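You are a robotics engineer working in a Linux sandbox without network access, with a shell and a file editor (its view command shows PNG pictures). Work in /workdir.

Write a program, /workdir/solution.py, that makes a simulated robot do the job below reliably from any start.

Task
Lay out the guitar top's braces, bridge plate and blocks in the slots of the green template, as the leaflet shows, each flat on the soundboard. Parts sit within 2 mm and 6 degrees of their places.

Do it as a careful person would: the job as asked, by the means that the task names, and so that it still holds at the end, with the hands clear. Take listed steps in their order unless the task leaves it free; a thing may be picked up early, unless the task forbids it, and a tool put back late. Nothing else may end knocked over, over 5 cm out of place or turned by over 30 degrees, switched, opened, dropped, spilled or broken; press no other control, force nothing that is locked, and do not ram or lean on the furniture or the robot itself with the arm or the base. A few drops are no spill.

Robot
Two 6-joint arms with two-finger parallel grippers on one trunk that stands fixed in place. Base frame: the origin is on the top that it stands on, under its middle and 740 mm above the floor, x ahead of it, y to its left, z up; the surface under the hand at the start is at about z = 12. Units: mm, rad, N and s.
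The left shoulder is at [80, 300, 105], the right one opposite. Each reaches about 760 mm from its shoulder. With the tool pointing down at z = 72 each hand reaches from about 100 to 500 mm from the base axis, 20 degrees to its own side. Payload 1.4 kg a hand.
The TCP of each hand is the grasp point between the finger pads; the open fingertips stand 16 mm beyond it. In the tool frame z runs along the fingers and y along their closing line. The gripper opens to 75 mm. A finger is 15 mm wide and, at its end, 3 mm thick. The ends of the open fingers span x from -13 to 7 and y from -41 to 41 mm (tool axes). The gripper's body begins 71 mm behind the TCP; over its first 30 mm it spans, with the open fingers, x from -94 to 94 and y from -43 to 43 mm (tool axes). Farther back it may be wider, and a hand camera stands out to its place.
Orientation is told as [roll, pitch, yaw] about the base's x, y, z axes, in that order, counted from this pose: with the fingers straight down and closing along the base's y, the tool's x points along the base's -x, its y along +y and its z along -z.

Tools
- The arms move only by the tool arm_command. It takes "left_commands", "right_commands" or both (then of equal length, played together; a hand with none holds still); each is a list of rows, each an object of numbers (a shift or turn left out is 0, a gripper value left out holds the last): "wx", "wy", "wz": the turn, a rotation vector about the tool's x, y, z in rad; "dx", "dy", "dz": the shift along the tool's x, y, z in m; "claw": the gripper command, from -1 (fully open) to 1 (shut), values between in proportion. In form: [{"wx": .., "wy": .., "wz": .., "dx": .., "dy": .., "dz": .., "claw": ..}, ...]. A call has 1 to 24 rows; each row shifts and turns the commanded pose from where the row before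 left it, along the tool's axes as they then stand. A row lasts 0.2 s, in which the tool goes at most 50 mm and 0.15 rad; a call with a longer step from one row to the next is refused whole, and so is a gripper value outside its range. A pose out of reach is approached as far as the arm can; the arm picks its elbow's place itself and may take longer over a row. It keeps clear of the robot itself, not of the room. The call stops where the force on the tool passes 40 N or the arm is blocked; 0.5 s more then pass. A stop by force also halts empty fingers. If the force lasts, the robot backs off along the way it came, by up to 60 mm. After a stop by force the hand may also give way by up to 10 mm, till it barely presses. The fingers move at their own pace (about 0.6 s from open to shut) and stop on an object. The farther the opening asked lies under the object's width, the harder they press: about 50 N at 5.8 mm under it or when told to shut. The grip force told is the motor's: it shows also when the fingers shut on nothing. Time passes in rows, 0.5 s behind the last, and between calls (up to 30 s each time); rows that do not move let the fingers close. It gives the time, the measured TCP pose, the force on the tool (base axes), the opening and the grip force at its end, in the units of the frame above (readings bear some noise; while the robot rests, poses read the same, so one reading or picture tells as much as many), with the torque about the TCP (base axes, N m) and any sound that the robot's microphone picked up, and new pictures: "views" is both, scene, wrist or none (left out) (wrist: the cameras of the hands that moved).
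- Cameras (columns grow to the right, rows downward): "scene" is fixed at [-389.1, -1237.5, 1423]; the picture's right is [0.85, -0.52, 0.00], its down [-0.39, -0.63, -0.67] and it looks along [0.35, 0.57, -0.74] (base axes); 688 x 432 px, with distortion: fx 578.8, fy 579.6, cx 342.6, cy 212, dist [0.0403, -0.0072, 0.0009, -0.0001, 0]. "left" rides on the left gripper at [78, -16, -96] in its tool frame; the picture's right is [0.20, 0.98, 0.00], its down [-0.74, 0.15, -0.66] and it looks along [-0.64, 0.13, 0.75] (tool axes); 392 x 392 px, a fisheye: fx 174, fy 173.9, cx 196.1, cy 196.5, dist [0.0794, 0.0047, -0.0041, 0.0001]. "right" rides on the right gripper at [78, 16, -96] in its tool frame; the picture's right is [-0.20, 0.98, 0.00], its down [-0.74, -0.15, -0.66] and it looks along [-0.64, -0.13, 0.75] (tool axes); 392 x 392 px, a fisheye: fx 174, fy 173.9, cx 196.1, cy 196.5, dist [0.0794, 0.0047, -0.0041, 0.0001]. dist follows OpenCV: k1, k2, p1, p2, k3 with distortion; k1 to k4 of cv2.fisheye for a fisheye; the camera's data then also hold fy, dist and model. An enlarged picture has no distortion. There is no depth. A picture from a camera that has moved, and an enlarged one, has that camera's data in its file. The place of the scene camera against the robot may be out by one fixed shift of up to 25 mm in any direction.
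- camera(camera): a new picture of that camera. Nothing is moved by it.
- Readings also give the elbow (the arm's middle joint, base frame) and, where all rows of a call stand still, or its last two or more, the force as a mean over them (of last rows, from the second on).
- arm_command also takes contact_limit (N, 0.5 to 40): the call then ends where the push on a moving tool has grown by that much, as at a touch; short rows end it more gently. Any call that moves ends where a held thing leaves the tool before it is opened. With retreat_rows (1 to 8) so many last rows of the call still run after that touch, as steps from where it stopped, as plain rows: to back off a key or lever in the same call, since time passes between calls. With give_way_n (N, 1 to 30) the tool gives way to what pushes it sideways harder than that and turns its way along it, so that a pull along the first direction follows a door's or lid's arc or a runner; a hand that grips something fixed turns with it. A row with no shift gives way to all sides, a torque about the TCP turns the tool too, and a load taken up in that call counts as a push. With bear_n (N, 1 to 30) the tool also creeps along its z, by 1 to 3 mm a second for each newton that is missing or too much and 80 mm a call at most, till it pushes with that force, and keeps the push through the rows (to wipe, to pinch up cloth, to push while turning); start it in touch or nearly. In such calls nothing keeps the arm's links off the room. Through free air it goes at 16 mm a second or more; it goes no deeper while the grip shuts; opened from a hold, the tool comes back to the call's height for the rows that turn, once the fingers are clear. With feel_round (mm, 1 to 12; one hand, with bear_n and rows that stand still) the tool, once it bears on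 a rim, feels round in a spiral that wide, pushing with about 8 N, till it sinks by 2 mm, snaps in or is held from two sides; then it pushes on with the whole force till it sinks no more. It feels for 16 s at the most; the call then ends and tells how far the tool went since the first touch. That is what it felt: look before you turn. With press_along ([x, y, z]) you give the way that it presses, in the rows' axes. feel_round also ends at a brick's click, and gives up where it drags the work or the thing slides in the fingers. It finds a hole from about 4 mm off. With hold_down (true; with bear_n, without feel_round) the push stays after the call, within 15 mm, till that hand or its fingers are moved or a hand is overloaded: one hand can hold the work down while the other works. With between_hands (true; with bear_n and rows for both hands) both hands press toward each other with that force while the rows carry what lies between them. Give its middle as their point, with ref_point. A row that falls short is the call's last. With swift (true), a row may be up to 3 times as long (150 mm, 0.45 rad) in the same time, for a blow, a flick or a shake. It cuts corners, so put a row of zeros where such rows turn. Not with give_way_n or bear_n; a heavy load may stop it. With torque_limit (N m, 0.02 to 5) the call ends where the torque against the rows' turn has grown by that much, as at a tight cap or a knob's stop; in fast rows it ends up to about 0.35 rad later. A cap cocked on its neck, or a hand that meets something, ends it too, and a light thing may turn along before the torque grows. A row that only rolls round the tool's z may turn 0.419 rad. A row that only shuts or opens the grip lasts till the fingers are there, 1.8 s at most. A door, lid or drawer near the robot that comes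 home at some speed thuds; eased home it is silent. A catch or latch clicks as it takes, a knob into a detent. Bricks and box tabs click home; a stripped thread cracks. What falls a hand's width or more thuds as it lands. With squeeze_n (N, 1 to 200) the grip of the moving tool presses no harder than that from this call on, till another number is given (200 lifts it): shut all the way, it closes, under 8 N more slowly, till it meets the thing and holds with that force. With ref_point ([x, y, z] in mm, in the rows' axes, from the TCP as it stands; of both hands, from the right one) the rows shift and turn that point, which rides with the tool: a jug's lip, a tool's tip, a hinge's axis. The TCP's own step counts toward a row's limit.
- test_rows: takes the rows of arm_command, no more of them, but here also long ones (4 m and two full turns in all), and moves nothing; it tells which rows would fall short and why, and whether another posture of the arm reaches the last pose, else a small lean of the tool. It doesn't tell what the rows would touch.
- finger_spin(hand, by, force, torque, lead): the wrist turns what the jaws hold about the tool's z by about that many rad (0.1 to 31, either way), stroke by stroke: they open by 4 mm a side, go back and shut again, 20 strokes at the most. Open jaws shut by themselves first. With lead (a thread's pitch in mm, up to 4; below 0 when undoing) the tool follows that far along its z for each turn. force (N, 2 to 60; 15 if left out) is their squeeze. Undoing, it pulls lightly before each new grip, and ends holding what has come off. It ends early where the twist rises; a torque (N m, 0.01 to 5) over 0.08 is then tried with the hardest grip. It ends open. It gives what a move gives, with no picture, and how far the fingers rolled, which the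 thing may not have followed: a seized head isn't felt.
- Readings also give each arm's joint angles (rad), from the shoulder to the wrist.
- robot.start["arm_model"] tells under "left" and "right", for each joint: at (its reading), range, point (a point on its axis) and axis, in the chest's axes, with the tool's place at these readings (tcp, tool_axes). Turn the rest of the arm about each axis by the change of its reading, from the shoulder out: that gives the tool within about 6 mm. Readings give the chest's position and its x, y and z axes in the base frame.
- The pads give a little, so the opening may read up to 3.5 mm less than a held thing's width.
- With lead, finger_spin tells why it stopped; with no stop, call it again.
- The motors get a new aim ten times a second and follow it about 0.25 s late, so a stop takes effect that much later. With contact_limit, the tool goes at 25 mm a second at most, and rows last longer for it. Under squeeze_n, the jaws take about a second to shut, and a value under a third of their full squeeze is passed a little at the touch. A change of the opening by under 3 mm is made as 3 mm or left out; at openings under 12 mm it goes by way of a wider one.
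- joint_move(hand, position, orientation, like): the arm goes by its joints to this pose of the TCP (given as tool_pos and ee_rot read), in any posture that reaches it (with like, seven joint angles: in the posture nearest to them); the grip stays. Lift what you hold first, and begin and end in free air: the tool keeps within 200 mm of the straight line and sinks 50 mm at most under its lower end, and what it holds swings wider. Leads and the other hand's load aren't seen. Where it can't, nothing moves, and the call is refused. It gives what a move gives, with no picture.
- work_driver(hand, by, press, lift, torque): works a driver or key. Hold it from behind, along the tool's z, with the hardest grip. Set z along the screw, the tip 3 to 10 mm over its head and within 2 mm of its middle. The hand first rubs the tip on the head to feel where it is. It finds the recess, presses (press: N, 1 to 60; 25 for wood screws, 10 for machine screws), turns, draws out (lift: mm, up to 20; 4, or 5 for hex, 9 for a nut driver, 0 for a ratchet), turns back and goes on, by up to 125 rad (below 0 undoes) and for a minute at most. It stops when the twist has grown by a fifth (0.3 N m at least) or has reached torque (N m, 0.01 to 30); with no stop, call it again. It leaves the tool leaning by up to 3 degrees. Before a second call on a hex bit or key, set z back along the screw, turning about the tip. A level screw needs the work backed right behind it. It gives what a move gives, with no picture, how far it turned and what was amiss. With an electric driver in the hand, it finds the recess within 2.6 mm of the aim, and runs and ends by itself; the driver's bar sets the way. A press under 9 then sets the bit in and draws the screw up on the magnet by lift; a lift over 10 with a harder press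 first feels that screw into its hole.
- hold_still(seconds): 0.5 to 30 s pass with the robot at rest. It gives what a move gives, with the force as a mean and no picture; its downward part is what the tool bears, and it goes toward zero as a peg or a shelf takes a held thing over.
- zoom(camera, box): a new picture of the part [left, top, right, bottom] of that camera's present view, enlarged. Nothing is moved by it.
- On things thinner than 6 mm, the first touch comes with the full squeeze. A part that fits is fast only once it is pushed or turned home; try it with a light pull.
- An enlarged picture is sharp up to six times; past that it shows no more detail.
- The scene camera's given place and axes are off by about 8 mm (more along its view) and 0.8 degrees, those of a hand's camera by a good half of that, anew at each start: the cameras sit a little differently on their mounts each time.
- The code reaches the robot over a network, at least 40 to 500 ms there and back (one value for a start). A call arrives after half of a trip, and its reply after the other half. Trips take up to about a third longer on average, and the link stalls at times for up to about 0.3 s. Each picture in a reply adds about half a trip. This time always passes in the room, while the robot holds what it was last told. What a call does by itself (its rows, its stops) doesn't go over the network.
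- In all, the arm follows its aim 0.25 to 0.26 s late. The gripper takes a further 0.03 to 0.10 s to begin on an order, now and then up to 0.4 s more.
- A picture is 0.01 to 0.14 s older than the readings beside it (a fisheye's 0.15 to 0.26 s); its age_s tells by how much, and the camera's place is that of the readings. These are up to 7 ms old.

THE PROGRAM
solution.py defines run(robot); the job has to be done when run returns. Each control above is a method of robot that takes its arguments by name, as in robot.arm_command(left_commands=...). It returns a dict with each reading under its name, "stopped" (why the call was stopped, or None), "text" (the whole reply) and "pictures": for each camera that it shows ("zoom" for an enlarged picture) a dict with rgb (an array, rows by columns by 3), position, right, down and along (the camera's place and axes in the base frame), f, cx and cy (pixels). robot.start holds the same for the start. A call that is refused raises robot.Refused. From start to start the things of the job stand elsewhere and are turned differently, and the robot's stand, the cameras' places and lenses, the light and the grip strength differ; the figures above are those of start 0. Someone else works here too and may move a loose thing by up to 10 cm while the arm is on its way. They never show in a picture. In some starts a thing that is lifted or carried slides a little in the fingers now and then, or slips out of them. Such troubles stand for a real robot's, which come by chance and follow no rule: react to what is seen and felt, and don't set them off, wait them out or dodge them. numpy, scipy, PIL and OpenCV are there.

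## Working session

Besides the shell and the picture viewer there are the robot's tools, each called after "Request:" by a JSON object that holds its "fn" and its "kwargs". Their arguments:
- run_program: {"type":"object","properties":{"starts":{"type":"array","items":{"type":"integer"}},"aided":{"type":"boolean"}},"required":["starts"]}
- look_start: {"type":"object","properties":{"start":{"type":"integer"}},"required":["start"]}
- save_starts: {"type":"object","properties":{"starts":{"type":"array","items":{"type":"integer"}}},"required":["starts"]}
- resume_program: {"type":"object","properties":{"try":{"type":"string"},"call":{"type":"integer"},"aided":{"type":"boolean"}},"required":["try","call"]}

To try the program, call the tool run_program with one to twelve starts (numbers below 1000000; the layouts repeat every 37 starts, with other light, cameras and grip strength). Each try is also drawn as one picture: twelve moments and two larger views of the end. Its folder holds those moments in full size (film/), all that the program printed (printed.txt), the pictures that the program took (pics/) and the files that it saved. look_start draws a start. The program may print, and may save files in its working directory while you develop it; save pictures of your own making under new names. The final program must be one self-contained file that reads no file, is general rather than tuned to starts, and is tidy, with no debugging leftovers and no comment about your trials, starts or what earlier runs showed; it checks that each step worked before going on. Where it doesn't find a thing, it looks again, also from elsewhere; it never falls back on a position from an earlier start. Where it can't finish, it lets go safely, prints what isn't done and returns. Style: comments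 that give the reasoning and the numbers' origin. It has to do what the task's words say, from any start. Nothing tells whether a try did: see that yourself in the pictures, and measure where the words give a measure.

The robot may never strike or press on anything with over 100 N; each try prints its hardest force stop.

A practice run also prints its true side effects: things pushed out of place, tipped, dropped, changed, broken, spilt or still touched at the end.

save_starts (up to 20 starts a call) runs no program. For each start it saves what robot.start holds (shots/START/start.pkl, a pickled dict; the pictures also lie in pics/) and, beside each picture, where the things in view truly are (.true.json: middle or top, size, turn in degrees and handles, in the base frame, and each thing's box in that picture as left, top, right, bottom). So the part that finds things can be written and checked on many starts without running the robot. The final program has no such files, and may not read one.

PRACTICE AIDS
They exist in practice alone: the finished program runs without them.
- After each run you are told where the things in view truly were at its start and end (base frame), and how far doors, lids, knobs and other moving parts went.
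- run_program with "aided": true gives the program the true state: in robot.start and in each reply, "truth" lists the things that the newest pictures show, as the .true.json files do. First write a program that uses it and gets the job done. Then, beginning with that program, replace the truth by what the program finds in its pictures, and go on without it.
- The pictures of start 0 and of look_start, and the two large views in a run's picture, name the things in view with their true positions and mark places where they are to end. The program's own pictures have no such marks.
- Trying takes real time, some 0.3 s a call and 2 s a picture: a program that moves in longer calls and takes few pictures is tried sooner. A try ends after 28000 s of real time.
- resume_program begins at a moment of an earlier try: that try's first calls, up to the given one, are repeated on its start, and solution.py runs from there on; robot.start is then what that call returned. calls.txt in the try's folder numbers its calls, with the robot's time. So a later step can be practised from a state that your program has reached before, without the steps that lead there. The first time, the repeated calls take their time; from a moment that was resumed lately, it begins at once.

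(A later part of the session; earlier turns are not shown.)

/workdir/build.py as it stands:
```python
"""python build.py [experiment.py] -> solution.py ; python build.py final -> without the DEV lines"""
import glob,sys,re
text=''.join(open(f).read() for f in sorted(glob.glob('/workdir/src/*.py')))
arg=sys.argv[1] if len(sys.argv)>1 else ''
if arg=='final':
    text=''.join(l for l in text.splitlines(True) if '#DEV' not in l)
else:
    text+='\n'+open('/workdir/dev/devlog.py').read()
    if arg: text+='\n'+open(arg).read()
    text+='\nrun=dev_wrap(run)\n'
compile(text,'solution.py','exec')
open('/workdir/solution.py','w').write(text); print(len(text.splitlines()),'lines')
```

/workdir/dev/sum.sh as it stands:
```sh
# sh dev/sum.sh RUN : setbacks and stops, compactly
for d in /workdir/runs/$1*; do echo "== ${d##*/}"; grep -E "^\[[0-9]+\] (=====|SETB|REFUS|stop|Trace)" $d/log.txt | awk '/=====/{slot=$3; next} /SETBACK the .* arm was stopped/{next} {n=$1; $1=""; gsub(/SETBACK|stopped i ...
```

```bash
cd /workdir && cat src/20_kit.py; sed -n 1,130p src/30_vision.py
```

```text
# ----------------------------------------------------------------------------------------------
# The kit, measured in enlarged pictures of the parts and the template.
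# A part's frame lies in the middle of its underside: x along it, y across it (the way it is
# gripped), z up. The template's frame lies on its upper face where the two long slots cross,
# with x toward the end block.
# ----------------------------------------------------------------------------------------------

TEMPLATE_HEIGHT = 19.0  # upper face over the bench
SLOT_DEPTH = 4.0
BOARD_HEIGHT = 12.0  # of the work board under the soundboard
BOARD = (np.array([-190.0, -159.0, -TEMPLATE_HEIGHT]), np.array([230.0, 159.0, 0.0]))  # with all on it
SOUND_HOLE = (-64.0, 35.0)  # x of its middle, radius
HALF_OUTLINE = np.array([
    (-183.1, 0.0), (-182.5, 24.0), (-181.0, 43.0), (-178.7, 58.5), (-176.1, 69.8), (-171.6, 80.4),
    (-164.6, 90.8), (-155.6, 99.9), (-145.4, 107.4), (-135.2, 112.4), (-123.1, 115.6), (-110.5, 116.1),
    (-98.0, 114.4), (-86.6, 112.0), (-75.5, 108.8), (-65.8, 105.1), (-56.2, 100.5), (-47.0, 97.9),
    (-37.5, 97.1), (-29.5, 98.2), (-20.5, 101.3), (-12.2, 104.9), (-3.4, 109.3), (5.5, 114.4),
    (14.0, 119.9), (23.6, 125.4), (35.4, 131.4), (45.4, 136.0), (57.3, 140.8), (68.5, 144.4),
    (81.1, 147.5), (93.0, 149.6), (105.7, 150.9), (119.4, 150.9), (131.4, 149.7), (143.3, 147.3),
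    (156.3, 143.4), (167.8, 137.8), (178.5, 130.0), (188.2, 120.4), (197.0, 108.8), (203.9, 97.4),
    (210.0, 84.4), (214.8, 70.5), (218.2, 55.6), (220.5, 41.0), (222.1, 25.2), (222.9, 10.0), (223.0, 0.0)])
OUTLINE = np.vstack([HALF_OUTLINE, HALF_OUTLINE[-2:0:-1] * [1, -1]])
NOTCH_X = -40.0  # both cross braces are notched 100 mm from their end at the sound hole
STAND_HEIGHT = 8.0  # of the stands on which the thin parts are served
LOW_THINGS = 32.0  # the height of everything on the bench but the blocks and the leaflets
TOE_HEIGHT = 5.4  # of a tapered part at its ends
EDGE_ROUNDING = 0.7


class Stance:
    """A way for a part to lie on a level floor, and the side across which it is then gripped.

    Its frame lies on the floor under the part's middle, with y along the closing line.
    """

    def __init__(self, shape, rotation):
        self.shape = shape
        self.length, self.width, self.height = (abs(rotation[:3, :3]) @ shape.size).round(3)
        self.pose = shift(z=self.height / 2) @ rotation @ shift(*-shape.middle)  # of the part
        self.across, self.up = rotation[1:3, :3].round()  # in the part's axes
        self.upright = self.up[2] == 1

    def spread(self, *values):
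        """Shifts along and turns about this frame's axes, told in those of the part."""
        return (np.reshape(values, (2, 3)) @ abs(self.pose[:3, :3])).ravel()


class Shape:
    """A wooden part, taken as convex. A tapered one's top slopes down toward both ends."""

    def __init__(self, name, size, wood, tapered=False, notch=None, footprint=None, play=(0.6, 0.4)):
        self.name, self.wood, self.notch = name, wood, notch
        self.size = np.array(size, float)
        self.length, self.width, self.height = self.size
        self.taper = min(0.3 * self.length, 55.0) if tapered else 0.0  # the length of a slope
        self.play = np.array(play)  # room in its slot at each end and each side
        self.thin = self.height < 8  # little of it stands out of the slot
        self.tall = self.height > LOW_THINGS
        self.reversible = notch is None and footprint is None
        # Its square corners, by end and side: one of these leads the way into its slot.
        self.leads = list(itertools.product((1, -1), (-1, 1) if footprint is None else (-1,)))
        if footprint is None:
            footprint = np.array([(1, 1), (-1, 1), (-1, -1), (1, -1)]) * self.size[:2] / 2
        self.footprint = np.array(footprint, float)
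        levels = [(0, 0), (0, TOE_HEIGHT), (self.taper, self.height)] if tapered else [(0, 0), (0, self.height)]
        self.corners = np.array([(x - np.sign(x) * inset, y, z) for inset, z in levels for x, y in self.footprint])
        self.middle = np.array([0, 0, self.height / 2])
        spine = np.linspace(-self.length / 2, self.length / 2, int(self.length / 20) + 2)[1:-1]
        self.outline = np.vstack([self.corners, np.outer(spine, (1, 0, 0))])  # for clearance checks
        faces = [*turn(0, np.radians([0, 90, 180, 270])), *turn(1, np.radians([] if tapered else [90, 270]))]
        stances = (Stance(self, turn(2, yaw) @ face) for face in faces for yaw in (0, np.pi / 2))
        self.stances = [stance for stance in stances if max(stance.width, stance.height) < 68]  # the gripper opens to 75
        hull = ConvexHull(self.corners)
        self.planes = np.unique(hull.equations.round(6), axis=0)
        # Points along all edges, each with the edge's direction and the normals of its two faces.
        on_plane = np.abs(self.corners @ self.planes[:, :3].T + self.planes[:, 3]) < 1e-2
        samples = []
        for i, j in itertools.combinations(range(len(self.corners)), 2):
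            faces = self.planes[on_plane[i] & on_plane[j], :3]
            if len(faces) == 2:
                span = self.corners[j] - self.corners[i]
                count = int(np.clip(np.sqrt(4 * norm(span)), 2, norm(span) / 1.2))
                for along in np.linspace(1.2, norm(span) - 1.2, count):
                    samples.append([self.corners[i] + unit(span) * along, unit(span), *faces])
        self.edge_points, self.edge_ways, self.faces_a, self.faces_b = np.transpose(samples, (1, 0, 2))

    def stances_at(self, pose):
        """The stances on the face that is most nearly down in a pose."""
        nearest = max(self.stances, key=lambda stance: stance.up @ pose[2, :3])
        return [stance for stance in self.stances if stance.up @ nearest.up == 1]

    def right_way_up(self, pose):
        """Parts without a taper are the same upside down."""
        return pose @ shift(z=self.height) @ turn(1, np.pi) if pose[2, 2] < 0 and not self.taper else pose

    def rim(self, eyes):
        """For eyes in the part's frame: which edge points are on its outline, and the way out of that."""
        sight = eyes[..., None, :] - self.edge_points
        outward = unit(np.cross(self.edge_ways, sight))
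        outward *= np.sign(dot(outward, self.faces_a + self.faces_b))[..., None]
        return dot(sight, self.faces_a) * dot(sight, self.faces_b) < 0, outward

    def contour(self, eye):
        """Points of its outline as an eye sees it, each with the way along and the way out."""
        use, outward = self.rim(eye)
        # The outline runs along the rounding of an edge, a little inside the sharp corner.
        axis = (self.faces_a + self.faces_b) / (1 + dot(self.faces_a, self.faces_b))[:, None]
        return (self.edge_points + EDGE_ROUNDING * (outward - axis))[use], self.edge_ways[use], outward[use]

    def distance(self, points):
        """About how far points (in the part's frame) lie outside it; never too much."""
        return (points @ self.planes[:, :3].T + self.planes[:, 3]).max(-1)


FLAT_BRACE = Shape("flat brace", (140, 15, 6.5), "pale")
BRIDGE_PLATE = Shape("bridge plate", (112, 34, 4), "red", play=(0.5, 0.5),
                     footprint=[(56, -17), (56, -11), (28, 17), (-28, 17), (-56, -11), (-56, -17)])
LOWER_CROSS = Shape("lower cross brace", (280, 8, 16), "pale", tapered=True, notch="up")
UPPER_CROSS = Shape("upper cross brace", (280, 8, 16), "pale", tapered=True, notch="down")
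LONG_FINGER = Shape("long finger brace", (58, 7, 12), "pale", tapered=True)
SHORT_FINGER = Shape("short finger brace", (40, 7, 12), "pale", tapered=True)
LONG_TONE = Shape("long tone bar", (170, 7, 14), "pale", tapered=True)
SHORT_TONE = Shape("short tone bar", (130, 7, 14), "pale", tapered=True)
TRANSVERSE = Shape("transverse bar", (190, 12, 16), "pale", tapered=True)
NECK_BLOCK = Shape("neck block", (56, 26, 58), "red", play=(0.4, 0.6))
END_BLOCK = Shape("end block", (56, 15, 66), "red", play=(0.4, 0.6))
SPACER = Shape("maple spacer", (60, 5, 9), "pale")  # of another kit, but easily taken for a finger brace


class Slot:
    def __init__(self, shape, turned, x, y, yaw):
        """A slot at (x, y, yaw in degrees) in the template's axes turned by so many degrees."""
        self.shape = shape
        self.seat = turn(2, np.radians(turned)) @ flat_pose(x, y, -SLOT_DEPTH, np.radians(yaw))
        self.seats = [self.seat, self.seat @ turn(2, np.pi)] if shape.reversible else [self.seat]
        rim = shape.footprint * (1 + 2 * shape.play / shape.size[:2])
        self.rim = place(self.seat, np.c_[rim, np.zeros(len(rim))])[:, :2]


# In the order of the leaflet's steps 2 to 8.
SLOTS = [
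    Slot(FLAT_BRACE, 0, -137, 0, 90), Slot(BRIDGE_PLATE, 0, 59, 0, 90),
    Slot(LOWER_CROSS, 45, 40, 0, 0),
    Slot(UPPER_CROSS, -45, 40, 0, 0),
    Slot(LONG_FINGER, 45, 84, 38, 90), Slot(SHORT_FINGER, 45, 130, 29, 90),
    Slot(LONG_FINGER, -45, 84, -38, 90), Slot(SHORT_FINGER, -45, 130, -29, 90),
    Slot(LONG_TONE, 0, 125, -12, -70), Slot(SHORT_TONE, 0, 152, 30, -70),
    Slot(TRANSVERSE, 0, -114, 0, 90),
    Slot(NECK_BLOCK, 0, -163, 0, 90), Slot(END_BLOCK, 0, 208, 0, 90),
]
SHAPES = list(dict.fromkeys(slot.shape for slot in SLOTS))


# ----------------------------------------------------------------------------------------------
# Pictures, and fitting a model's edges to them
# ----------------------------------------------------------------------------------------------

FINGERTIP_Z = 16.0  # the fingertips' place along the tool's z
FINGERTIP_X = (-5.0, 7.0)  # the span of their flat end
# A finger's cross-sections, from pictures of it: tool z, tool x of its back edge, its thickness.
FINGER_SECTIONS = np.array([(FINGERTIP_Z, FINGERTIP_X[0], 3), (-14, -37, 8), (-40, -85, 20), (-56, -94, 26)])


def hull_planes(points):
    return np.unique(ConvexHull(points).equations.round(6), axis=0)


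def moved_planes(planes, pose):
    return planes @ inverse(pose)


FINGER_PIECES = [hull_planes([(x, y, z) for z, back, thick in pair for x in (back, FINGERTIP_X[1]) for y in (0, thick)])
                 for pair in zip(FINGER_SECTIONS, FINGER_SECTIONS[1:])]
GRIPPER_BODY = hull_planes(list(itertools.product((-94, 7), (-50, 50), (-56, -260))))


def gripper_solids(tool, opening):
    """The gripper as convex pieces, each given by its planes in the base frame."""
    solids = [moved_planes(GRIPPER_BODY, tool)]
    for side in (-1, 1):
        finger = tool @ np.diag([1, side, 1, 1]) @ shift(y=opening / 2)
        solids += [moved_planes(piece, finger) for piece in FINGER_PIECES]
    return solids


def hidden(eye, points, solids, margin):
    """Which points lie behind or in one of the convex solids, these being grown by the margin."""
    result = np.zeros(points.shape[:-1], bool)
    for planes in solids:
        at_eye = planes[:, :3] @ eye + planes[:, 3] - margin
        fall = at_eye - (points @ planes[:, :3].T + planes[:, 3] - margin)
        crossing = at_eye / np.where(fall == 0, 1e-9, fall)
        result |= np.where(fall >= 0, crossing, 0).max(-1) < np.minimum(np.where(fall < 0, crossing, 1).min(-1), 1)
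    return result


def sample(image, pixels, outside=0.0):
    flat = np.ascontiguousarray(pixels.reshape(len(pixels), -1, 2), np.float32)
    values = cv2.remap(image, flat, None, cv2.INTER_LINEAR, borderValue=(outside,) * 4)
    return values.reshape(pixels.shape[:-1] + image.shape[2:])


def greenness(rgb):
    """About 0.2 on the template, 0 on grey and pale things, -0.1 on the bench."""
    return (rgb[..., 1] - rgb[..., 0]) / (rgb[..., 1] + rgb[..., 0] + 20)


class View:
    """A picture with its lens, and with the state of the arm if a hand's camera took it."""
    bench_warmth = 0.3  #DEV

    def __init__(self, picture, arm=None):
        self.rgb = picture["rgb"].astype(np.float32)
        self.size = np.array(self.rgb.shape[1::-1])
        self.focal = np.array([picture["f"], picture.get("fy", picture["f"])])
        self.centre = np.array([picture["cx"], picture["cy"]])
        self.lens, self.dist = picture.get("model"), picture.get("dist")
        self.pose = frame(np.transpose([picture[axis] for axis in ("right", "down", "along")]), picture["position"])
        self.gripper = []
        self.correction = None  # the motion that has put the template in its known place, if one has
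        self.number = picture.get("number")  #DEV
        if arm is not None:
            self.side, self.q, self.opening = arm.side, arm.q, arm.opening
            self.anchor(arm)

    def anchor(self, arm):
        """Set the camera's pose and colour cast by the arm's present calibration."""
        self.bench_warmth = arm.bench_warmth
        self.tool = arm.frames(self.q)[-1]
        self.pose = self.tool @ arm.mount
        self.gripper = gripper_solids(self.tool, self.opening)

    def correct(self, motion):
        if motion is not None:
            self.pose, self.gripper = motion @ self.pose, [moved_planes(solid, motion) for solid in self.gripper]
            self.correction = motion

    @property
    def eye(self):
        return self.pose[:3, 3]

    def project(self, points):
        local = (points - self.eye) @ self.pose[:3, :3]
        if self.lens == "fisheye":
            radius = norm(local[..., :2]) + 1e-9
            angle = np.arctan2(radius, local[..., 2])
            bent = angle * np.polyval([*self.dist[::-1], 1], np.minimum(angle ** 2, 2))
            plane = local[..., :2] * (bent / radius)[..., None]
        else:
            plane = local[..., :2] / np.maximum(local[..., 2:], 1e-3)
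            if self.lens is not None:  # the tangential terms come to under half a pixel
                square = np.minimum(dot(plane, plane), 2)[..., None]
                plane = plane * (1 + square * (self.dist[0] + square * self.dist[1]))
        return plane * self.focal + self.centre

    def rays(self, pixels):
        plane = (pixels - self.centre) / self.focal
        radius = norm(plane)[..., None] + 1e-9
        angles = np.linspace(0, 1.35, 400)
        probes = place(self.pose, np.c_[np.sin(angles), 0 * angles, np.cos(angles)])
        angle = np.interp(radius, (self.project(probes)[:, 0] - self.centre[0]) / self.focal[0], angles)
        return np.concatenate([plane / radius * np.sin(angle), np.cos(angle)], -1) @ self.pose[:3, :3].T

    def on_level(self, pixels, z):
        """Where the pixels' rays meet a level plane."""
        rays = self.rays(pixels)
        return self.eye + rays * ((z - self.eye[2]) / np.minimum(rays[..., 2:], -0.02))

    def framed(self, pixels, border=3):
        inside = ((pixels > border) & (pixels < self.size - 1 - border)).all(-1)
        if self.lens == "fisheye":  # its image circle is 1.2 focal lengths in radius
            inside &= norm(pixels - self.centre) < 1.2 * self.focal[0] - border
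        return inside

    def shows(self, points, solids=(), margin=1.5):
        return self.framed(self.project(points)) & ~hidden(self.eye, points, [*self.gripper, *solids], margin)

    def clear_pixels(self, margin):
        """A mask of the pixels that show neither the gripper nor the rim of the lens."""
        coarse = np.stack(np.meshgrid(*(np.arange(1.5, n, 4) for n in self.size)), -1)
        clear = self.framed(coarse, 0) & ~hidden(self.eye, self.eye + 400 * self.rays(coarse), self.gripper, margin)
```

```bash
cd /workdir && python build.py; rm -rf dev/src_048; cp -r src dev/src_048
```

```text
2566 lines
```

Request:
{"fn": "run_program", "kwargs": {"starts": [57,58,59,61,62,63,65,66,67,69,70,72]}}

```text
start 57: the program ran to its end; ended at 1865 s after 896 calls; force stops 0; side effects: none; picture: runs/048_start57/film.png
truly, at the start (base frame, mm): lower cross brace middle [87.0, -86.0, 8.0], turned 98.0 degrees; upper cross brace middle [421.0, -599.0, 8.0], turned 96.0 degrees; transverse bar middle [173.0, 97.0, 8.0], turned 0.0 degrees; flat brace middle [164.0, 143.0, 10.0], turned 8.0 degrees; long tone bar middle [70.0, -481.0, 7.0], turned 112.0 degrees; short tone bar middle [72.0, -625.0, 7.0], turned -156.0 degrees; long finger brace middle [464.0, 56.0, 6.0], turned -150.0 degrees; short finger brace middle [180.0, 31.0, 6.0], turned -137.0 degrees; long finger brace middle [292.0, -472.0, 6.0], turned -28.0 degrees; short finger brace middle [279.0, -530.0, 6.0], turned 41.0 degrees; bridge plate middle [369.0, -547.0, 10.0], turned 0.0 degrees; neck block middle [232.0, 237.0, 29.0], turned -110.0 degrees; end block middle [441.0, 179.0, 33.0], turned -44.0 degrees; pickup cover middle [379.0, 390.0, 12.0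], turned -95.0 degrees; maple spacer middle [309.0, 335.0, 5.0], turned -87.0 degrees; pole piece middle [249.0, 325.0, 19.0], turned -90.0 degrees
truly, at the end (base frame, mm): lower cross brace middle [333.0, -208.0, 23.0], turned -45.0 degrees; upper cross brace middle [276.0, -208.0, 23.0], turned -135.0 degrees; transverse bar middle [304.0, -66.0, 23.0], turned 0.0 degrees; flat brace middle [304.0, -43.0, 18.0], turned 0.0 degrees; long tone bar middle [291.0, -306.0, 22.0], turned -160.0 degrees; short tone bar middle [333.0, -332.0, 22.0], turned -160.0 degrees; long finger brace middle [217.0, -212.0, 21.0], turned 135.0 degrees; short finger brace middle [192.0, -251.0, 21.0], turned 135.0 degrees; long finger brace middle [390.0, -213.0, 21.0], turned 45.0 degrees; short finger brace middle [417.0, -251.0, 21.0], turned -135.0 degrees; bridge plate middle [304.0, -239.0, 17.0], turned -90.0 degrees; neck block middle [304.0, -16.0, 44.0], turned -90.0 degrees; end block middle [304.0, -388.0, 48.0], turned 90.0 degrees; pole piece middle [204.0, 405.0, 19.0], turned -90.0 degrees; pole piece middle [204.0, 365.0, 19.0], turned -90.0 degrees; pole piece middle [249.0, 445.0, 19.0], turned -90.0 degrees
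All parts sit in their slots.

start 58: the program ran to its end; ended at 1890 s after 1022 calls; force stops 0; side effects: none; picture: runs/048_start58/film.png
truly, at the start (base frame, mm): lower cross brace middle [233.0, -92.0, 8.0], turned 4.0 degrees; upper cross brace middle [398.0, -603.0, 8.0], turned 3.0 degrees; transverse bar middle [147.0, 84.0, 8.0], turned -22.0 degrees; flat brace middle [380.0, -28.0, 3.0], turned 3.0 degrees; long tone bar middle [514.0, -720.0, 7.0], turned 111.0 degrees; short tone bar middle [37.0, -525.0, 7.0], turned -61.0 degrees; long finger brace middle [453.0, -93.0, 6.0], turned -125.0 degrees; short finger brace middle [148.0, -22.0, 6.0], turned -165.0 degrees; long finger brace middle [128.0, -731.0, 6.0], turned -173.0 degrees; short finger brace middle [345.0, -733.0, 6.0], turned -35.0 degrees; bridge plate middle [419.0, -697.0, 10.0], turned 0.0 degrees; neck block middle [297.0, 109.0, 29.0], turned 96.0 degrees; end block middle [396.0, 48.0, 33.0], turned 8.0 degrees; pickup cover middle [429.0, 240.0, 12.0], turned -95.0 degrees; maple spacer middle [359.0, 285.0, 5.0], turned -93.0 degrees; pole piece middle [299.0, 295.0, 19.0], turned -90.0 degrees
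truly, at the end (base frame, mm): lower cross brace middle [382.0, -358.0, 23.0], turned -45.0 degrees; upper cross brace middle [325.0, -359.0, 23.0], turned -135.0 degrees; transverse bar middle [354.0, -216.0, 23.0], turned 0.0 degrees; flat brace middle [353.0, -193.0, 18.0], turned 0.0 degrees; long tone bar middle [341.0, -456.0, 22.0], turned 20.0 degrees; short tone bar middle [384.0, -482.0, 22.0], turned 20.0 degrees; long finger brace middle [441.0, -362.0, 21.0], turned -135.0 degrees; short finger brace middle [241.0, -401.0, 21.0], turned 135.0 degrees; long finger brace middle [267.0, -362.0, 21.0], turned 135.0 degrees; short finger brace middle [466.0, -402.0, 21.0], turned 44.0 degrees; bridge plate middle [355.0, -389.0, 17.0], turned -91.0 degrees; neck block middle [354.0, -168.0, 44.0], turned 90.0 degrees; end block middle [354.0, -539.0, 48.0], turned -90.0 degrees; bar magnet middle [247.0, 430.0, 5.0], turned -86.0 degrees; pickup base plate middle [254.0, 595.0, 18.0], turned -90.0 degrees; wound coil middle [334.0, 595.0, 6.0], turned -94.0 degrees
All parts sit in their slots.

start 59: the program ran to its end; ended at 1840 s after 972 calls; force stops 0; side effects: none; picture: runs/048_start59/film.png
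truly, at the start (base frame, mm): lower cross brace middle [408.0, -109.0, 8.0], turned -5.0 degrees; upper cross brace middle [300.0, -575.0, 8.0], turned -4.0 degrees; transverse bar middle [104.0, -110.0, 8.0], turned 28.0 degrees; flat brace middle [176.0, -15.0, 8.0], turned -10.0 degrees; long tone bar middle [199.0, -641.0, 7.0], turned 3.0 degrees; short tone bar middle [296.0, -721.0, 7.0], turned 141.0 degrees; long finger brace middle [524.0, 10.0, 6.0], turned -170.0 degrees; short finger brace middle [406.0, -13.0, 6.0], turned -27.0 degrees; long finger brace middle [94.0, -762.0, 6.0], turned -37.0 degrees; short finger brace middle [389.0, -791.0, 6.0], turned 60.0 degrees; bridge plate middle [419.0, -697.0, 10.0], turned 0.0 degrees; neck block middle [561.0, 85.0, 29.0], turned 146.0 degrees; end block middle [369.0, 59.0, 33.0], turned -19.0 degrees; pickup cover middle [429.0, 240.0, 12.0], turned -95.0 degrees; maple spacer middle [359.0, 285.0, 5.0], turned -93.0 degrees; pole piece middle [299.0, 295.0, 19.0], turned -90.0 degrees
truly, at the end (base frame, mm): lower cross brace middle [383.0, -358.0, 23.0], turned -45.0 degrees; upper cross brace middle [326.0, -358.0, 23.0], turned -135.0 degrees; transverse bar middle [354.0, -216.0, 23.0], turned 0.0 degrees; flat brace middle [354.0, -193.0, 18.0], turned -180.0 degrees; long tone bar middle [342.0, -456.0, 22.0], turned 20.0 degrees; short tone bar middle [385.0, -482.0, 22.0], turned -160.0 degrees; long finger brace middle [441.0, -362.0, 21.0], turned -135.0 degrees; long finger brace middle [268.0, -363.0, 21.0], turned -45.0 degrees; short finger brace middle [241.0, -401.0, 21.0], turned -45.0 degrees; bridge plate middle [354.0, -389.0, 17.0], turned -90.0 degrees; neck block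 middle [354.0, -167.0, 44.0], turned 91.0 degrees; end block middle [354.0, -539.0, 48.0], turned -90.0 degrees; bar magnet middle [247.0, 430.0, 5.0], turned -86.0 degrees; pickup base plate middle [254.0, 595.0, 18.0], turned -90.0 degrees; pole piece middle [254.0, 255.0, 19.0], turned -90.0 degrees; wound coil middle [334.0, 595.0, 6.0], turned -94.0 degrees
All parts sit in their slots.

start 61: the program ran to its end; ended at 2027 s after 1037 calls; force stops 0; side effects: none; picture: runs/048_start61/film.png
truly, at the start (base frame, mm): lower cross brace middle [360.0, -7.0, 8.0], turned 9.0 degrees; upper cross brace middle [380.0, -488.0, 8.0], turned -175.0 degrees; transverse bar middle [286.0, 46.0, 8.0], turned -3.0 degrees; flat brace middle [399.0, 143.0, 3.0], turned -8.0 degrees; long tone bar middle [65.0, -484.0, 7.0], turned -78.0 degrees; short tone bar middle [154.0, -577.0, 7.0], turned -97.0 degrees; long finger brace middle [181.0, 118.0, 6.0], turned 58.0 degrees; short finger brace middle [122.0, -77.0, 6.0], turned 66.0 degrees; long finger brace middle [326.0, -653.0, 6.0], turned -108.0 degrees; short finger brace middle [189.0, -473.0, 6.0], turned 160.0 degrees; bridge plate middle [419.0, -597.0, 10.0], turned 0.0 degrees; neck block middle [116.0, 67.0, 29.0], turned -53.0 degrees; end block middle [553.0, 113.0, 33.0], turned -34.0 degrees; pickup cover middle [429.0, 340.0, 12.0], turned -95.0 degrees; maple spacer middle [359.0, 285.0, 5.0], turned -87.0 degrees; pole piece middle [299.0, 315.0, 19.0], turned -90.0 degrees
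truly, at the end (base frame, mm): lower cross brace middle [382.0, -258.0, 23.0], turned -45.0 degrees; upper cross brace middle [325.0, -259.0, 23.0], turned -135.0 degrees; transverse bar middle [355.0, -116.0, 23.0], turned 0.0 degrees; flat brace middle [354.0, -93.0, 18.0], turned 0.0 degrees; long tone bar middle [341.0, -355.0, 22.0], turned 20.0 degrees; short tone bar middle [383.0, -382.0, 22.0], turned 20.0 degrees; long finger brace middle [268.0, -262.0, 21.0], turned -45.0 degrees; short finger brace middle [241.0, -301.0, 21.0], turned -46.0 degrees; long finger brace middle [440.0, -262.0, 21.0], turned 45.0 degrees; short finger brace middle [467.0, -301.0, 21.0], turned -135.0 degrees; bridge plate middle [354.0, -289.0, 17.0], turned -90.0 degrees; neck block middle [354.0, -67.0, 44.0], turned 90.0 degrees; end block middle [354.0, -439.0, 48.0], turned 90.0 degrees; pole piece middle [254.0, 395.0, 19.0], turned -90.0 degrees; bar magnet middle [247.0, 530.0, 5.0], turned -86.0 degrees; pole piece middle [254.0, 355.0, 19.0], turned -90.0 degrees
All parts sit in their slots.

start 62: the program ran to its end; ended at 2274 s after 1083 calls; force stops 0; side effects: none; picture: runs/048_start62/film.png
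truly, at the start (base frame, mm): lower cross brace middle [363.0, 4.0, 8.0], turned 179.0 degrees; upper cross brace middle [349.0, -488.0, 8.0], turned 1.0 degrees; transverse bar middle [326.0, 54.0, 8.0], turned 3.0 degrees; flat brace middle [327.0, 146.0, 3.0], turned 25.0 degrees; long tone bar middle [287.0, -587.0, 7.0], turned 43.0 degrees; short tone bar middle [133.0, -488.0, 7.0], turned -53.0 degrees; long finger brace middle [471.0, 114.0, 6.0], turned 108.0 degrees; short finger brace middle [455.0, 199.0, 6.0], turned -136.0 degrees; long finger brace middle [276.0, -739.0, 6.0], turned -101.0 degrees; short finger brace middle [570.0, -572.0, 6.0], turned -29.0 degrees; bridge plate middle [419.0, -597.0, 10.0], turned 0.0 degrees; neck block middle [597.0, -23.0, 29.0], turned -125.0 degrees; end block middle [558.0, 125.0, 33.0], turned -30.0 degrees; pickup cover middle [429.0, 340.0, 12.0], turned -95.0 degrees; maple spacer middle [359.0, 285.0, 5.0], turned -87.0 degrees; pole piece middle [299.0, 315.0, 19.0], turned -90.0 degrees
truly, at the end (base frame, mm): lower cross brace middle [382.0, -258.0, 23.0], turned -45.0 degrees; upper cross brace middle [325.0, -259.0, 23.0], turned -135.0 degrees; transverse bar middle [355.0, -116.0, 23.0], turned 0.0 degrees; flat brace middle [353.0, -93.0, 18.0], turned 0.0 degrees; long tone bar middle [341.0, -355.0, 22.0], turned -160.0 degrees; short tone bar middle [383.0, -382.0, 22.0], turned 20.0 degrees; long finger brace middle [440.0, -262.0, 21.0], turned -135.0 degrees; short finger brace middle [241.0, -301.0, 21.0], turned -45.0 degrees; long finger brace middle [268.0, -263.0, 21.0], turned -45.0 degrees; short finger brace middle [467.0, -302.0, 21.0], turned 45.0 degrees; bridge plate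 middle [354.0, -289.0, 17.0], turned -91.0 degrees; neck block middle [354.0, -67.0, 44.0], turned -90.0 degrees; end block middle [354.0, -438.0, 48.0], turned 90.0 degrees; pickup base plate middle [254.0, 695.0, 18.0], turned -90.0 degrees; maple spacer middle [359.0, 385.0, 5.0], turned -93.0 degrees; maple spacer middle [359.0, 285.0, 5.0], turned -87.0 degrees
All parts sit in their slots.

start 63: the program ran to its end; ended at 1959 s after 1029 calls; force stops 0; side effects: none; picture: runs/048_start63/film.png
truly, at the start (base frame, mm): lower cross brace middle [352.0, -20.0, 8.0], turned 6.0 degrees; upper cross brace middle [338.0, -488.0, 8.0], turned -2.0 degrees; transverse bar middle [314.0, 44.0, 8.0], turned 0.0 degrees; flat brace middle [250.0, 120.0, 3.0], turned -2.0 degrees; long tone bar middle [197.0, -602.0, 7.0], turned 148.0 degrees; short tone bar middle [388.0, -755.0, 7.0], turned -167.0 degrees; long finger brace middle [51.0, -121.0, 6.0], turned -79.0 degrees; short finger brace middle [124.0, 77.0, 6.0], turned 180.0 degrees; long finger brace middle [173.0, -381.0, 6.0], turned -118.0 degrees; short finger brace middle [480.0, -672.0, 6.0], turned -89.0 degrees; bridge plate middle [419.0, -597.0, 10.0], turned 0.0 degrees; neck block middle [499.0, 75.0, 29.0], turned -7.0 degrees; end block middle [385.0, 186.0, 33.0], turned -20.0 degrees; pickup cover middle [429.0, 340.0, 12.0], turned -95.0 degrees; maple spacer middle [359.0, 285.0, 5.0], turned -87.0 degrees; pole piece middle [299.0, 315.0, 19.0], turned -90.0 degrees
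truly, at the end (base frame, mm): lower cross brace middle [382.0, -258.0, 23.0], turned -45.0 degrees; upper cross brace middle [325.0, -258.0, 23.0], turned -135.0 degrees; transverse bar middle [353.0, -116.0, 23.0], turned 0.0 degrees; flat brace middle [354.0, -93.0, 18.0], turned 0.0 degrees; long tone bar middle [341.0, -355.0, 22.0], turned -160.0 degrees; short tone bar middle [383.0, -382.0, 22.0], turned 20.0 degrees; short finger brace middle [466.0, -301.0, 21.0], turned 45.0 degrees; long finger brace middle [440.0, -262.0, 21.0], turned -135.0 degrees; bridge plate middle [355.0, -289.0, 17.0], turned -90.0 degrees; neck block middle [354.0, -67.0, 44.0], turned 90.0 degrees; end block middle [354.0, -438.0, 48.0], turned -90.0 degrees; pole piece middle [254.0, 395.0, 19.0], turned -90.0 degrees; bar magnet middle [247.0, 530.0, 5.0], turned -86.0 degrees; pole piece middle [254.0, 355.0, 19.0], turned -90.0 degrees; pole piece middle [299.0, 395.0, 19.0], turned -90.0 degrees; pole piece middle [254.0, 315.0, 19.0], turned -90.0 degrees
All parts sit in their slots.

start 65: the program ran to its end; ended at 1938 s after 1046 calls; force stops 0; side effects: none; picture: runs/048_start65/film.png
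truly, at the start (base frame, mm): lower cross brace middle [421.0, 8.0, 8.0], turned -15.0 degrees; upper cross brace middle [349.0, -500.0, 8.0], turned 0.0 degrees; transverse bar middle [387.0, 162.0, 8.0], turned -89.0 degrees; flat brace middle [278.0, 104.0, 8.0], turned 9.0 degrees; long tone bar middle [295.0, -474.0, 7.0], turned -179.0 degrees; short tone bar middle [107.0, -506.0, 7.0], turned 86.0 degrees; long finger brace middle [444.0, 81.0, 6.0], turned -26.0 degrees; short finger brace middle [89.0, -24.0, 6.0], turned -74.0 degrees; long finger brace middle [647.0, -535.0, 6.0], turned -143.0 degrees; short finger brace middle [474.0, -563.0, 6.0], turned -60.0 degrees; bridge plate middle [419.0, -597.0, 10.0], turned 0.0 degrees; neck block middle [613.0, 24.0, 29.0], turned -122.0 degrees; end block middle [316.0, 165.0, 33.0], turned -45.0 degrees; pickup cover middle [429.0, 340.0, 12.0], turned -95.0 degrees; maple spacer middle [359.0, 285.0, 5.0], turned -87.0 degrees; pole piece middle [299.0, 315.0, 19.0], turned -90.0 degrees
truly, at the end (base frame, mm): lower cross brace middle [382.0, -258.0, 23.0], turned -45.0 degrees; upper cross brace middle [325.0, -259.0, 23.0], turned -135.0 degrees; transverse bar middle [355.0, -116.0, 23.0], turned 180.0 degrees; flat brace middle [354.0, -93.0, 18.0], turned 0.0 degrees; long tone bar middle [341.0, -355.0, 22.0], turned -160.0 degrees; short tone bar middle [383.0, -382.0, 22.0], turned -160.0 degrees; long finger brace middle [267.0, -263.0, 21.0], turned 135.0 degrees; short finger brace middle [241.0, -301.0, 21.0], turned 135.0 degrees; long finger brace middle [440.0, -263.0, 21.0], turned -135.0 degrees; short finger brace middle [466.0, -302.0, 21.0], turned 45.0 degrees; bridge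 plate middle [354.0, -289.0, 17.0], turned -90.0 degrees; neck block middle [354.0, -67.0, 44.0], turned -90.0 degrees; end block middle [354.0, -439.0, 48.0], turned -90.0 degrees; maple spacer middle [359.0, 385.0, 5.0], turned -93.0 degrees; maple spacer middle [359.0, 285.0, 5.0], turned -87.0 degrees; pickup cover middle [429.0, 340.0, 12.0], turned -95.0 degrees
All parts sit in their slots.

start 66: the program ran to its end; ended at 2143 s after 1072 calls; force stops 0; side effects: none; picture: runs/048_start66/film.png
truly, at the start (base frame, mm): lower cross brace middle [320.0, -7.0, 8.0], turned 15.0 degrees; upper cross brace middle [463.0, -513.0, 8.0], turned 1.0 degrees; transverse bar middle [318.0, 218.0, 8.0], turned -171.0 degrees; flat brace middle [250.0, 72.0, 7.0], turned 5.0 degrees; long tone bar middle [281.0, -605.0, 7.0], turned -18.0 degrees; short tone bar middle [175.0, -444.0, 7.0], turned -84.0 degrees; long finger brace middle [346.0, 152.0, 6.0], turned -160.0 degrees; short finger brace middle [500.0, 51.0, 6.0], turned 158.0 degrees; long finger brace middle [368.0, -715.0, 6.0], turned -129.0 degrees; short finger brace middle [151.0, -579.0, 6.0], turned -49.0 degrees; bridge plate middle [419.0, -597.0, 10.0], turned 0.0 degrees; neck block middle [489.0, 149.0, 29.0], turned -120.0 degrees; end block middle [406.0, 112.0, 33.0], turned 7.0 degrees; pickup cover middle [429.0, 340.0, 12.0], turned -95.0 degrees; maple spacer middle [359.0, 285.0, 5.0], turned -87.0 degrees; pole piece middle [299.0, 315.0, 19.0], turned -90.0 degrees
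truly, at the end (base frame, mm): lower cross brace middle [382.0, -258.0, 23.0], turned -45.0 degrees; upper cross brace middle [325.0, -259.0, 23.0], turned -135.0 degrees; transverse bar middle [355.0, -116.0, 23.0], turned -180.0 degrees; flat brace middle [354.0, -93.0, 18.0], turned 0.0 degrees; long tone bar middle [341.0, -355.0, 22.0], turned 20.0 degrees; short tone bar middle [384.0, -382.0, 22.0], turned 20.0 degrees; long finger brace middle [441.0, -262.0, 21.0], turned -135.0 degrees; short finger brace middle [241.0, -301.0, 21.0], turned 135.0 degrees; long finger brace middle [267.0, -262.0, 21.0], turned 135.0 degrees; short finger brace middle [467.0, -301.0, 21.0], turned 45.0 degrees; bridge plate middle [354.0, -289.0, 17.0], turned -90.0 degrees; neck block middle [354.0, -68.0, 44.0], turned -90.0 degrees; end block middle [354.0, -439.0, 48.0], turned -90.0 degrees; bar magnet middle [247.0, 530.0, 5.0], turned -86.0 degrees; pole piece middle [254.0, 275.0, 19.0], turned -90.0 degrees; pole piece middle [299.0, 275.0, 19.0], turned -90.0 degrees
All parts sit in their slots.

start 67: the program ran to its end; ended at 1600 s after 856 calls; force stops 0; side effects: none; picture: runs/048_start67/film.png
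truly, at the start (base frame, mm): lower cross brace middle [450.0, 4.0, 8.0], turned -4.0 degrees; upper cross brace middle [181.0, -492.0, 8.0], turned 3.0 degrees; transverse bar middle [182.0, 187.0, 8.0], turned 25.0 degrees; flat brace middle [277.0, 104.0, 8.0], turned -13.0 degrees; long tone bar middle [145.0, -614.0, 7.0], turned 117.0 degrees; short tone bar middle [277.0, -661.0, 7.0], turned -43.0 degrees; long finger brace middle [156.0, -75.0, 6.0], turned 127.0 degrees; short finger brace middle [534.0, 94.0, 6.0], turned 88.0 degrees; long finger brace middle [482.0, -621.0, 6.0], turned -44.0 degrees; short finger brace middle [360.0, -556.0, 6.0], turned -9.0 degrees; bridge plate middle [419.0, -597.0, 10.0], turned 0.0 degrees; neck block middle [232.0, 44.0, 29.0], turned -113.0 degrees; end block middle [427.0, 115.0, 33.0], turned -40.0 degrees; pickup cover middle [429.0, 340.0, 12.0], turned -95.0 degrees; maple spacer middle [359.0, 285.0, 5.0], turned -87.0 degrees; pole piece middle [299.0, 315.0, 19.0], turned -90.0 degrees
truly, at the end (base frame, mm): lower cross brace middle [382.0, -258.0, 23.0], turned -45.0 degrees; upper cross brace middle [326.0, -259.0, 23.0], turned -135.0 degrees; transverse bar middle [355.0, -116.0, 23.0], turned 0.0 degrees; flat brace middle [354.0, -93.0, 18.0], turned -180.0 degrees; long tone bar middle [341.0, -355.0, 22.0], turned -160.0 degrees; short tone bar middle [384.0, -382.0, 22.0], turned 20.0 degrees; long finger brace middle [441.0, -263.0, 21.0], turned 45.0 degrees; short finger brace middle [242.0, -302.0, 21.0], turned -44.0 degrees; long finger brace middle [267.0, -262.0, 21.0], turned -45.0 degrees; short finger brace middle [467.0, -301.0, 21.0], turned 45.0 degrees; bridge plate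 middle [354.0, -289.0, 17.0], turned -90.0 degrees; neck block middle [354.0, -67.0, 44.0], turned 91.0 degrees; end block middle [354.0, -439.0, 48.0], turned -90.0 degrees; pole piece middle [254.0, 395.0, 19.0], turned -90.0 degrees; bar magnet middle [247.0, 530.0, 5.0], turned -86.0 degrees; pole piece middle [254.0, 315.0, 19.0], turned -90.0 degrees
All parts sit in their slots.

start 69: the program ran to its end; ended at 2145 s after 1121 calls; force stops 0; side effects: none; picture: runs/048_start69/film.png
truly, at the start (base frame, mm): lower cross brace middle [350.0, 331.0, 8.0], turned -5.0 degrees; upper cross brace middle [446.0, -157.0, 8.0], turned 179.0 degrees; transverse bar middle [439.0, 373.0, 8.0], turned -3.0 degrees; flat brace middle [245.0, 457.0, 7.0], turned -4.0 degrees; long tone bar middle [231.0, -201.0, 7.0], turned 3.0 degrees; short tone bar middle [482.0, -330.0, 7.0], turned -4.0 degrees; long finger brace middle [97.0, 463.0, 6.0], turned 145.0 degrees; short finger brace middle [149.0, 257.0, 6.0], turned 93.0 degrees; long finger brace middle [375.0, -241.0, 6.0], turned -95.0 degrees; short finger brace middle [533.0, -211.0, 6.0], turned -73.0 degrees; bridge plate middle [419.0, -247.0, 10.0], turned 0.0 degrees; neck block middle [361.0, 497.0, 29.0], turned 111.0 degrees; end block middle [432.0, 496.0, 33.0], turned -45.0 degrees; leaflet middle [624.0, 103.0, 133.0], turned -86.0 degrees; pole piece middle [299.0, 625.0, 19.0], turned -90.0 degrees; maple spacer middle [359.0, 635.0, 5.0], turned -87.0 degrees
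truly, at the end (base frame, mm): lower cross brace middle [382.0, 92.0, 23.0], turned -45.0 degrees; upper cross brace middle [326.0, 92.0, 23.0], turned -135.0 degrees; transverse bar middle [354.0, 234.0, 23.0], turned 0.0 degrees; flat brace middle [354.0, 257.0, 18.0], turned 180.0 degrees; long tone bar middle [342.0, -5.0, 22.0], turned 20.0 degrees; short tone bar middle [385.0, -31.0, 22.0], turned 20.0 degrees; long finger brace middle [268.0, 88.0, 21.0], turned 135.0 degrees; short finger brace middle [241.0, 49.0, 21.0], turned 135.0 degrees; long finger brace middle [440.0, 88.0, 21.0], turned -136.0 degrees; short finger brace middle [467.0, 49.0, 21.0], turned 45.0 degrees; bridge plate middle [354.0, 61.0, 17.0], turned -90.0 degrees; neck block middle [354.0, 283.0, 44.0], turned 90.0 degrees; end block middle [354.0, -88.0, 48.0], turned -90.0 degrees; pole piece middle [254.0, 625.0, 19.0], turned -90.0 degrees; pole piece middle [254.0, 665.0, 19.0], turned -90.0 degrees; pole piece middle [299.0, 625.0, 19.0], turned -90.0 degrees
All parts sit in their slots.

start 70: the program ran to its end; ended at 1800 s after 975 calls; force stops 0; side effects: none; picture: runs/048_start70/film.png
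truly, at the start (base frame, mm): lower cross brace middle [218.0, 51.0, 8.0], turned 167.0 degrees; upper cross brace middle [341.0, -423.0, 8.0], turned 0.0 degrees; transverse bar middle [411.0, 236.0, 8.0], turned 118.0 degrees; flat brace middle [235.0, 168.0, 3.0], turned -10.0 degrees; long tone bar middle [217.0, -532.0, 7.0], turned -7.0 degrees; short tone bar middle [167.0, -678.0, 7.0], turned -120.0 degrees; long finger brace middle [249.0, 235.0, 6.0], turned -124.0 degrees; short finger brace middle [57.0, 137.0, 6.0], turned -29.0 degrees; long finger brace middle [539.0, -434.0, 6.0], turned -8.0 degrees; short finger brace middle [242.0, -625.0, 6.0], turned 128.0 degrees; bridge plate middle [369.0, -547.0, 10.0], turned 0.0 degrees; neck block middle [192.0, 266.0, 29.0], turned 21.0 degrees; end block middle [409.0, 79.0, 33.0], turned -11.0 degrees; pickup cover middle [379.0, 390.0, 12.0], turned -95.0 degrees; maple spacer middle [309.0, 335.0, 5.0], turned -87.0 degrees; pole piece middle [249.0, 325.0, 19.0], turned -90.0 degrees
truly, at the end (base frame, mm): lower cross brace middle [332.0, -208.0, 23.0], turned -45.0 degrees; upper cross brace middle [276.0, -208.0, 23.0], turned -135.0 degrees; transverse bar middle [303.0, -66.0, 23.0], turned -180.0 degrees; flat brace middle [303.0, -43.0, 18.0], turned 0.0 degrees; long tone bar middle [292.0, -305.0, 22.0], turned 20.0 degrees; short tone bar middle [334.0, -332.0, 22.0], turned 20.0 degrees; long finger brace middle [218.0, -213.0, 21.0], turned 135.0 degrees; short finger brace middle [192.0, -252.0, 21.0], turned 135.0 degrees; long finger brace middle [390.0, -213.0, 21.0], turned 45.0 degrees; short finger brace middle [416.0, -251.0, 21.0], turned -135.0 degrees; bridge plate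 middle [304.0, -239.0, 17.0], turned -91.0 degrees; neck block middle [304.0, -16.0, 44.0], turned 90.0 degrees; end block middle [304.0, -388.0, 48.0], turned -90.0 degrees; pole piece middle [249.0, 365.0, 19.0], turned -90.0 degrees; pole piece middle [249.0, 325.0, 19.0], turned -90.0 degrees; maple spacer middle [309.0, 435.0, 5.0], turned -93.0 degrees
All parts sit in their slots.

start 72: the program ran to its end; ended at 1720 s after 901 calls; force stops 0; side effects: none; picture: runs/048_start72/film.png
truly, at the start (base frame, mm): lower cross brace middle [297.0, 341.0, 8.0], turned -6.0 degrees; upper cross brace middle [334.0, -146.0, 8.0], turned -3.0 degrees; transverse bar middle [273.0, 390.0, 8.0], turned 3.0 degrees; flat brace middle [298.0, 487.0, 3.0], turned -7.0 degrees; long tone bar middle [243.0, -338.0, 7.0], turned 173.0 degrees; short tone bar middle [-7.0, -156.0, 7.0], turned -132.0 degrees; short finger brace middle [45.0, 490.0, 6.0], turned -104.0 degrees; long finger brace middle [552.0, -179.0, 6.0], turned 145.0 degrees; short finger brace middle [151.0, -215.0, 6.0], turned -40.0 degrees; bridge plate middle [369.0, -247.0, 10.0], turned 0.0 degrees; neck block middle [363.0, 562.0, 29.0], turned -127.0 degrees; end block middle [446.0, 405.0, 33.0], turned 9.0 degrees; leaflet middle [573.0, 130.0, 133.0], turned -91.0 degrees; maple spacer middle [309.0, 635.0, 5.0], turned -87.0 degrees; pole piece middle [249.0, 625.0, 19.0], turned -90.0 degrees; pole piece middle [204.0, 625.0, 19.0], turned -90.0 degrees
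truly, at the end (base frame, mm): lower cross brace middle [332.0, 92.0, 23.0], turned -45.0 degrees; upper cross brace middle [276.0, 92.0, 23.0], turned -135.0 degrees; transverse bar middle [303.0, 234.0, 23.0], turned 0.0 degrees; flat brace middle [303.0, 257.0, 18.0], turned 0.0 degrees; long tone bar middle [293.0, -5.0, 22.0], turned -160.0 degrees; short tone bar middle [334.0, -31.0, 22.0], turned -160.0 degrees; long finger brace middle [218.0, 87.0, 21.0], turned 135.0 degrees; short finger brace middle [191.0, 49.0, 21.0], turned 135.0 degrees; long finger brace middle [391.0, 88.0, 21.0], turned -136.0 degrees; short finger brace middle [416.0, 48.0, 21.0], turned 45.0 degrees; bridge plate middle [304.0, 61.0, 17.0], turned -91.0 degrees; neck block middle [304.0, 283.0, 44.0], turned 90.0 degrees; end block middle [304.0, -89.0, 48.0], turned 90.0 degrees; pole piece middle [204.0, 625.0, 19.0], turned -90.0 degrees; pole piece middle [249.0, 625.0, 19.0], turned -90.0 degrees; pole piece middle [204.0, 665.0, 19.0], turned -90.0 degrees
All parts sit in their slots.
```

```bash
cd /workdir; sh dev/sum.sh 048 | cut -c1-600
```

```text
== 048_start57

== 048_start58
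[519]6:  long finger is not where it was
== 048_start59

== 048_start61
[160]0:  something lies under fingers beside flat
== 048_start62
[639]7:  short finger is not where it was
== 048_start63
[487]5:  short finger is not where it was
== 048_start65

== 048_start66
[688]7:  short finger is not where it was
== 048_start67

== 048_start69
[225]0:  fingers missed flat
== 048_start70
[499]6:  long finger is not where it was
== 048_start72
```

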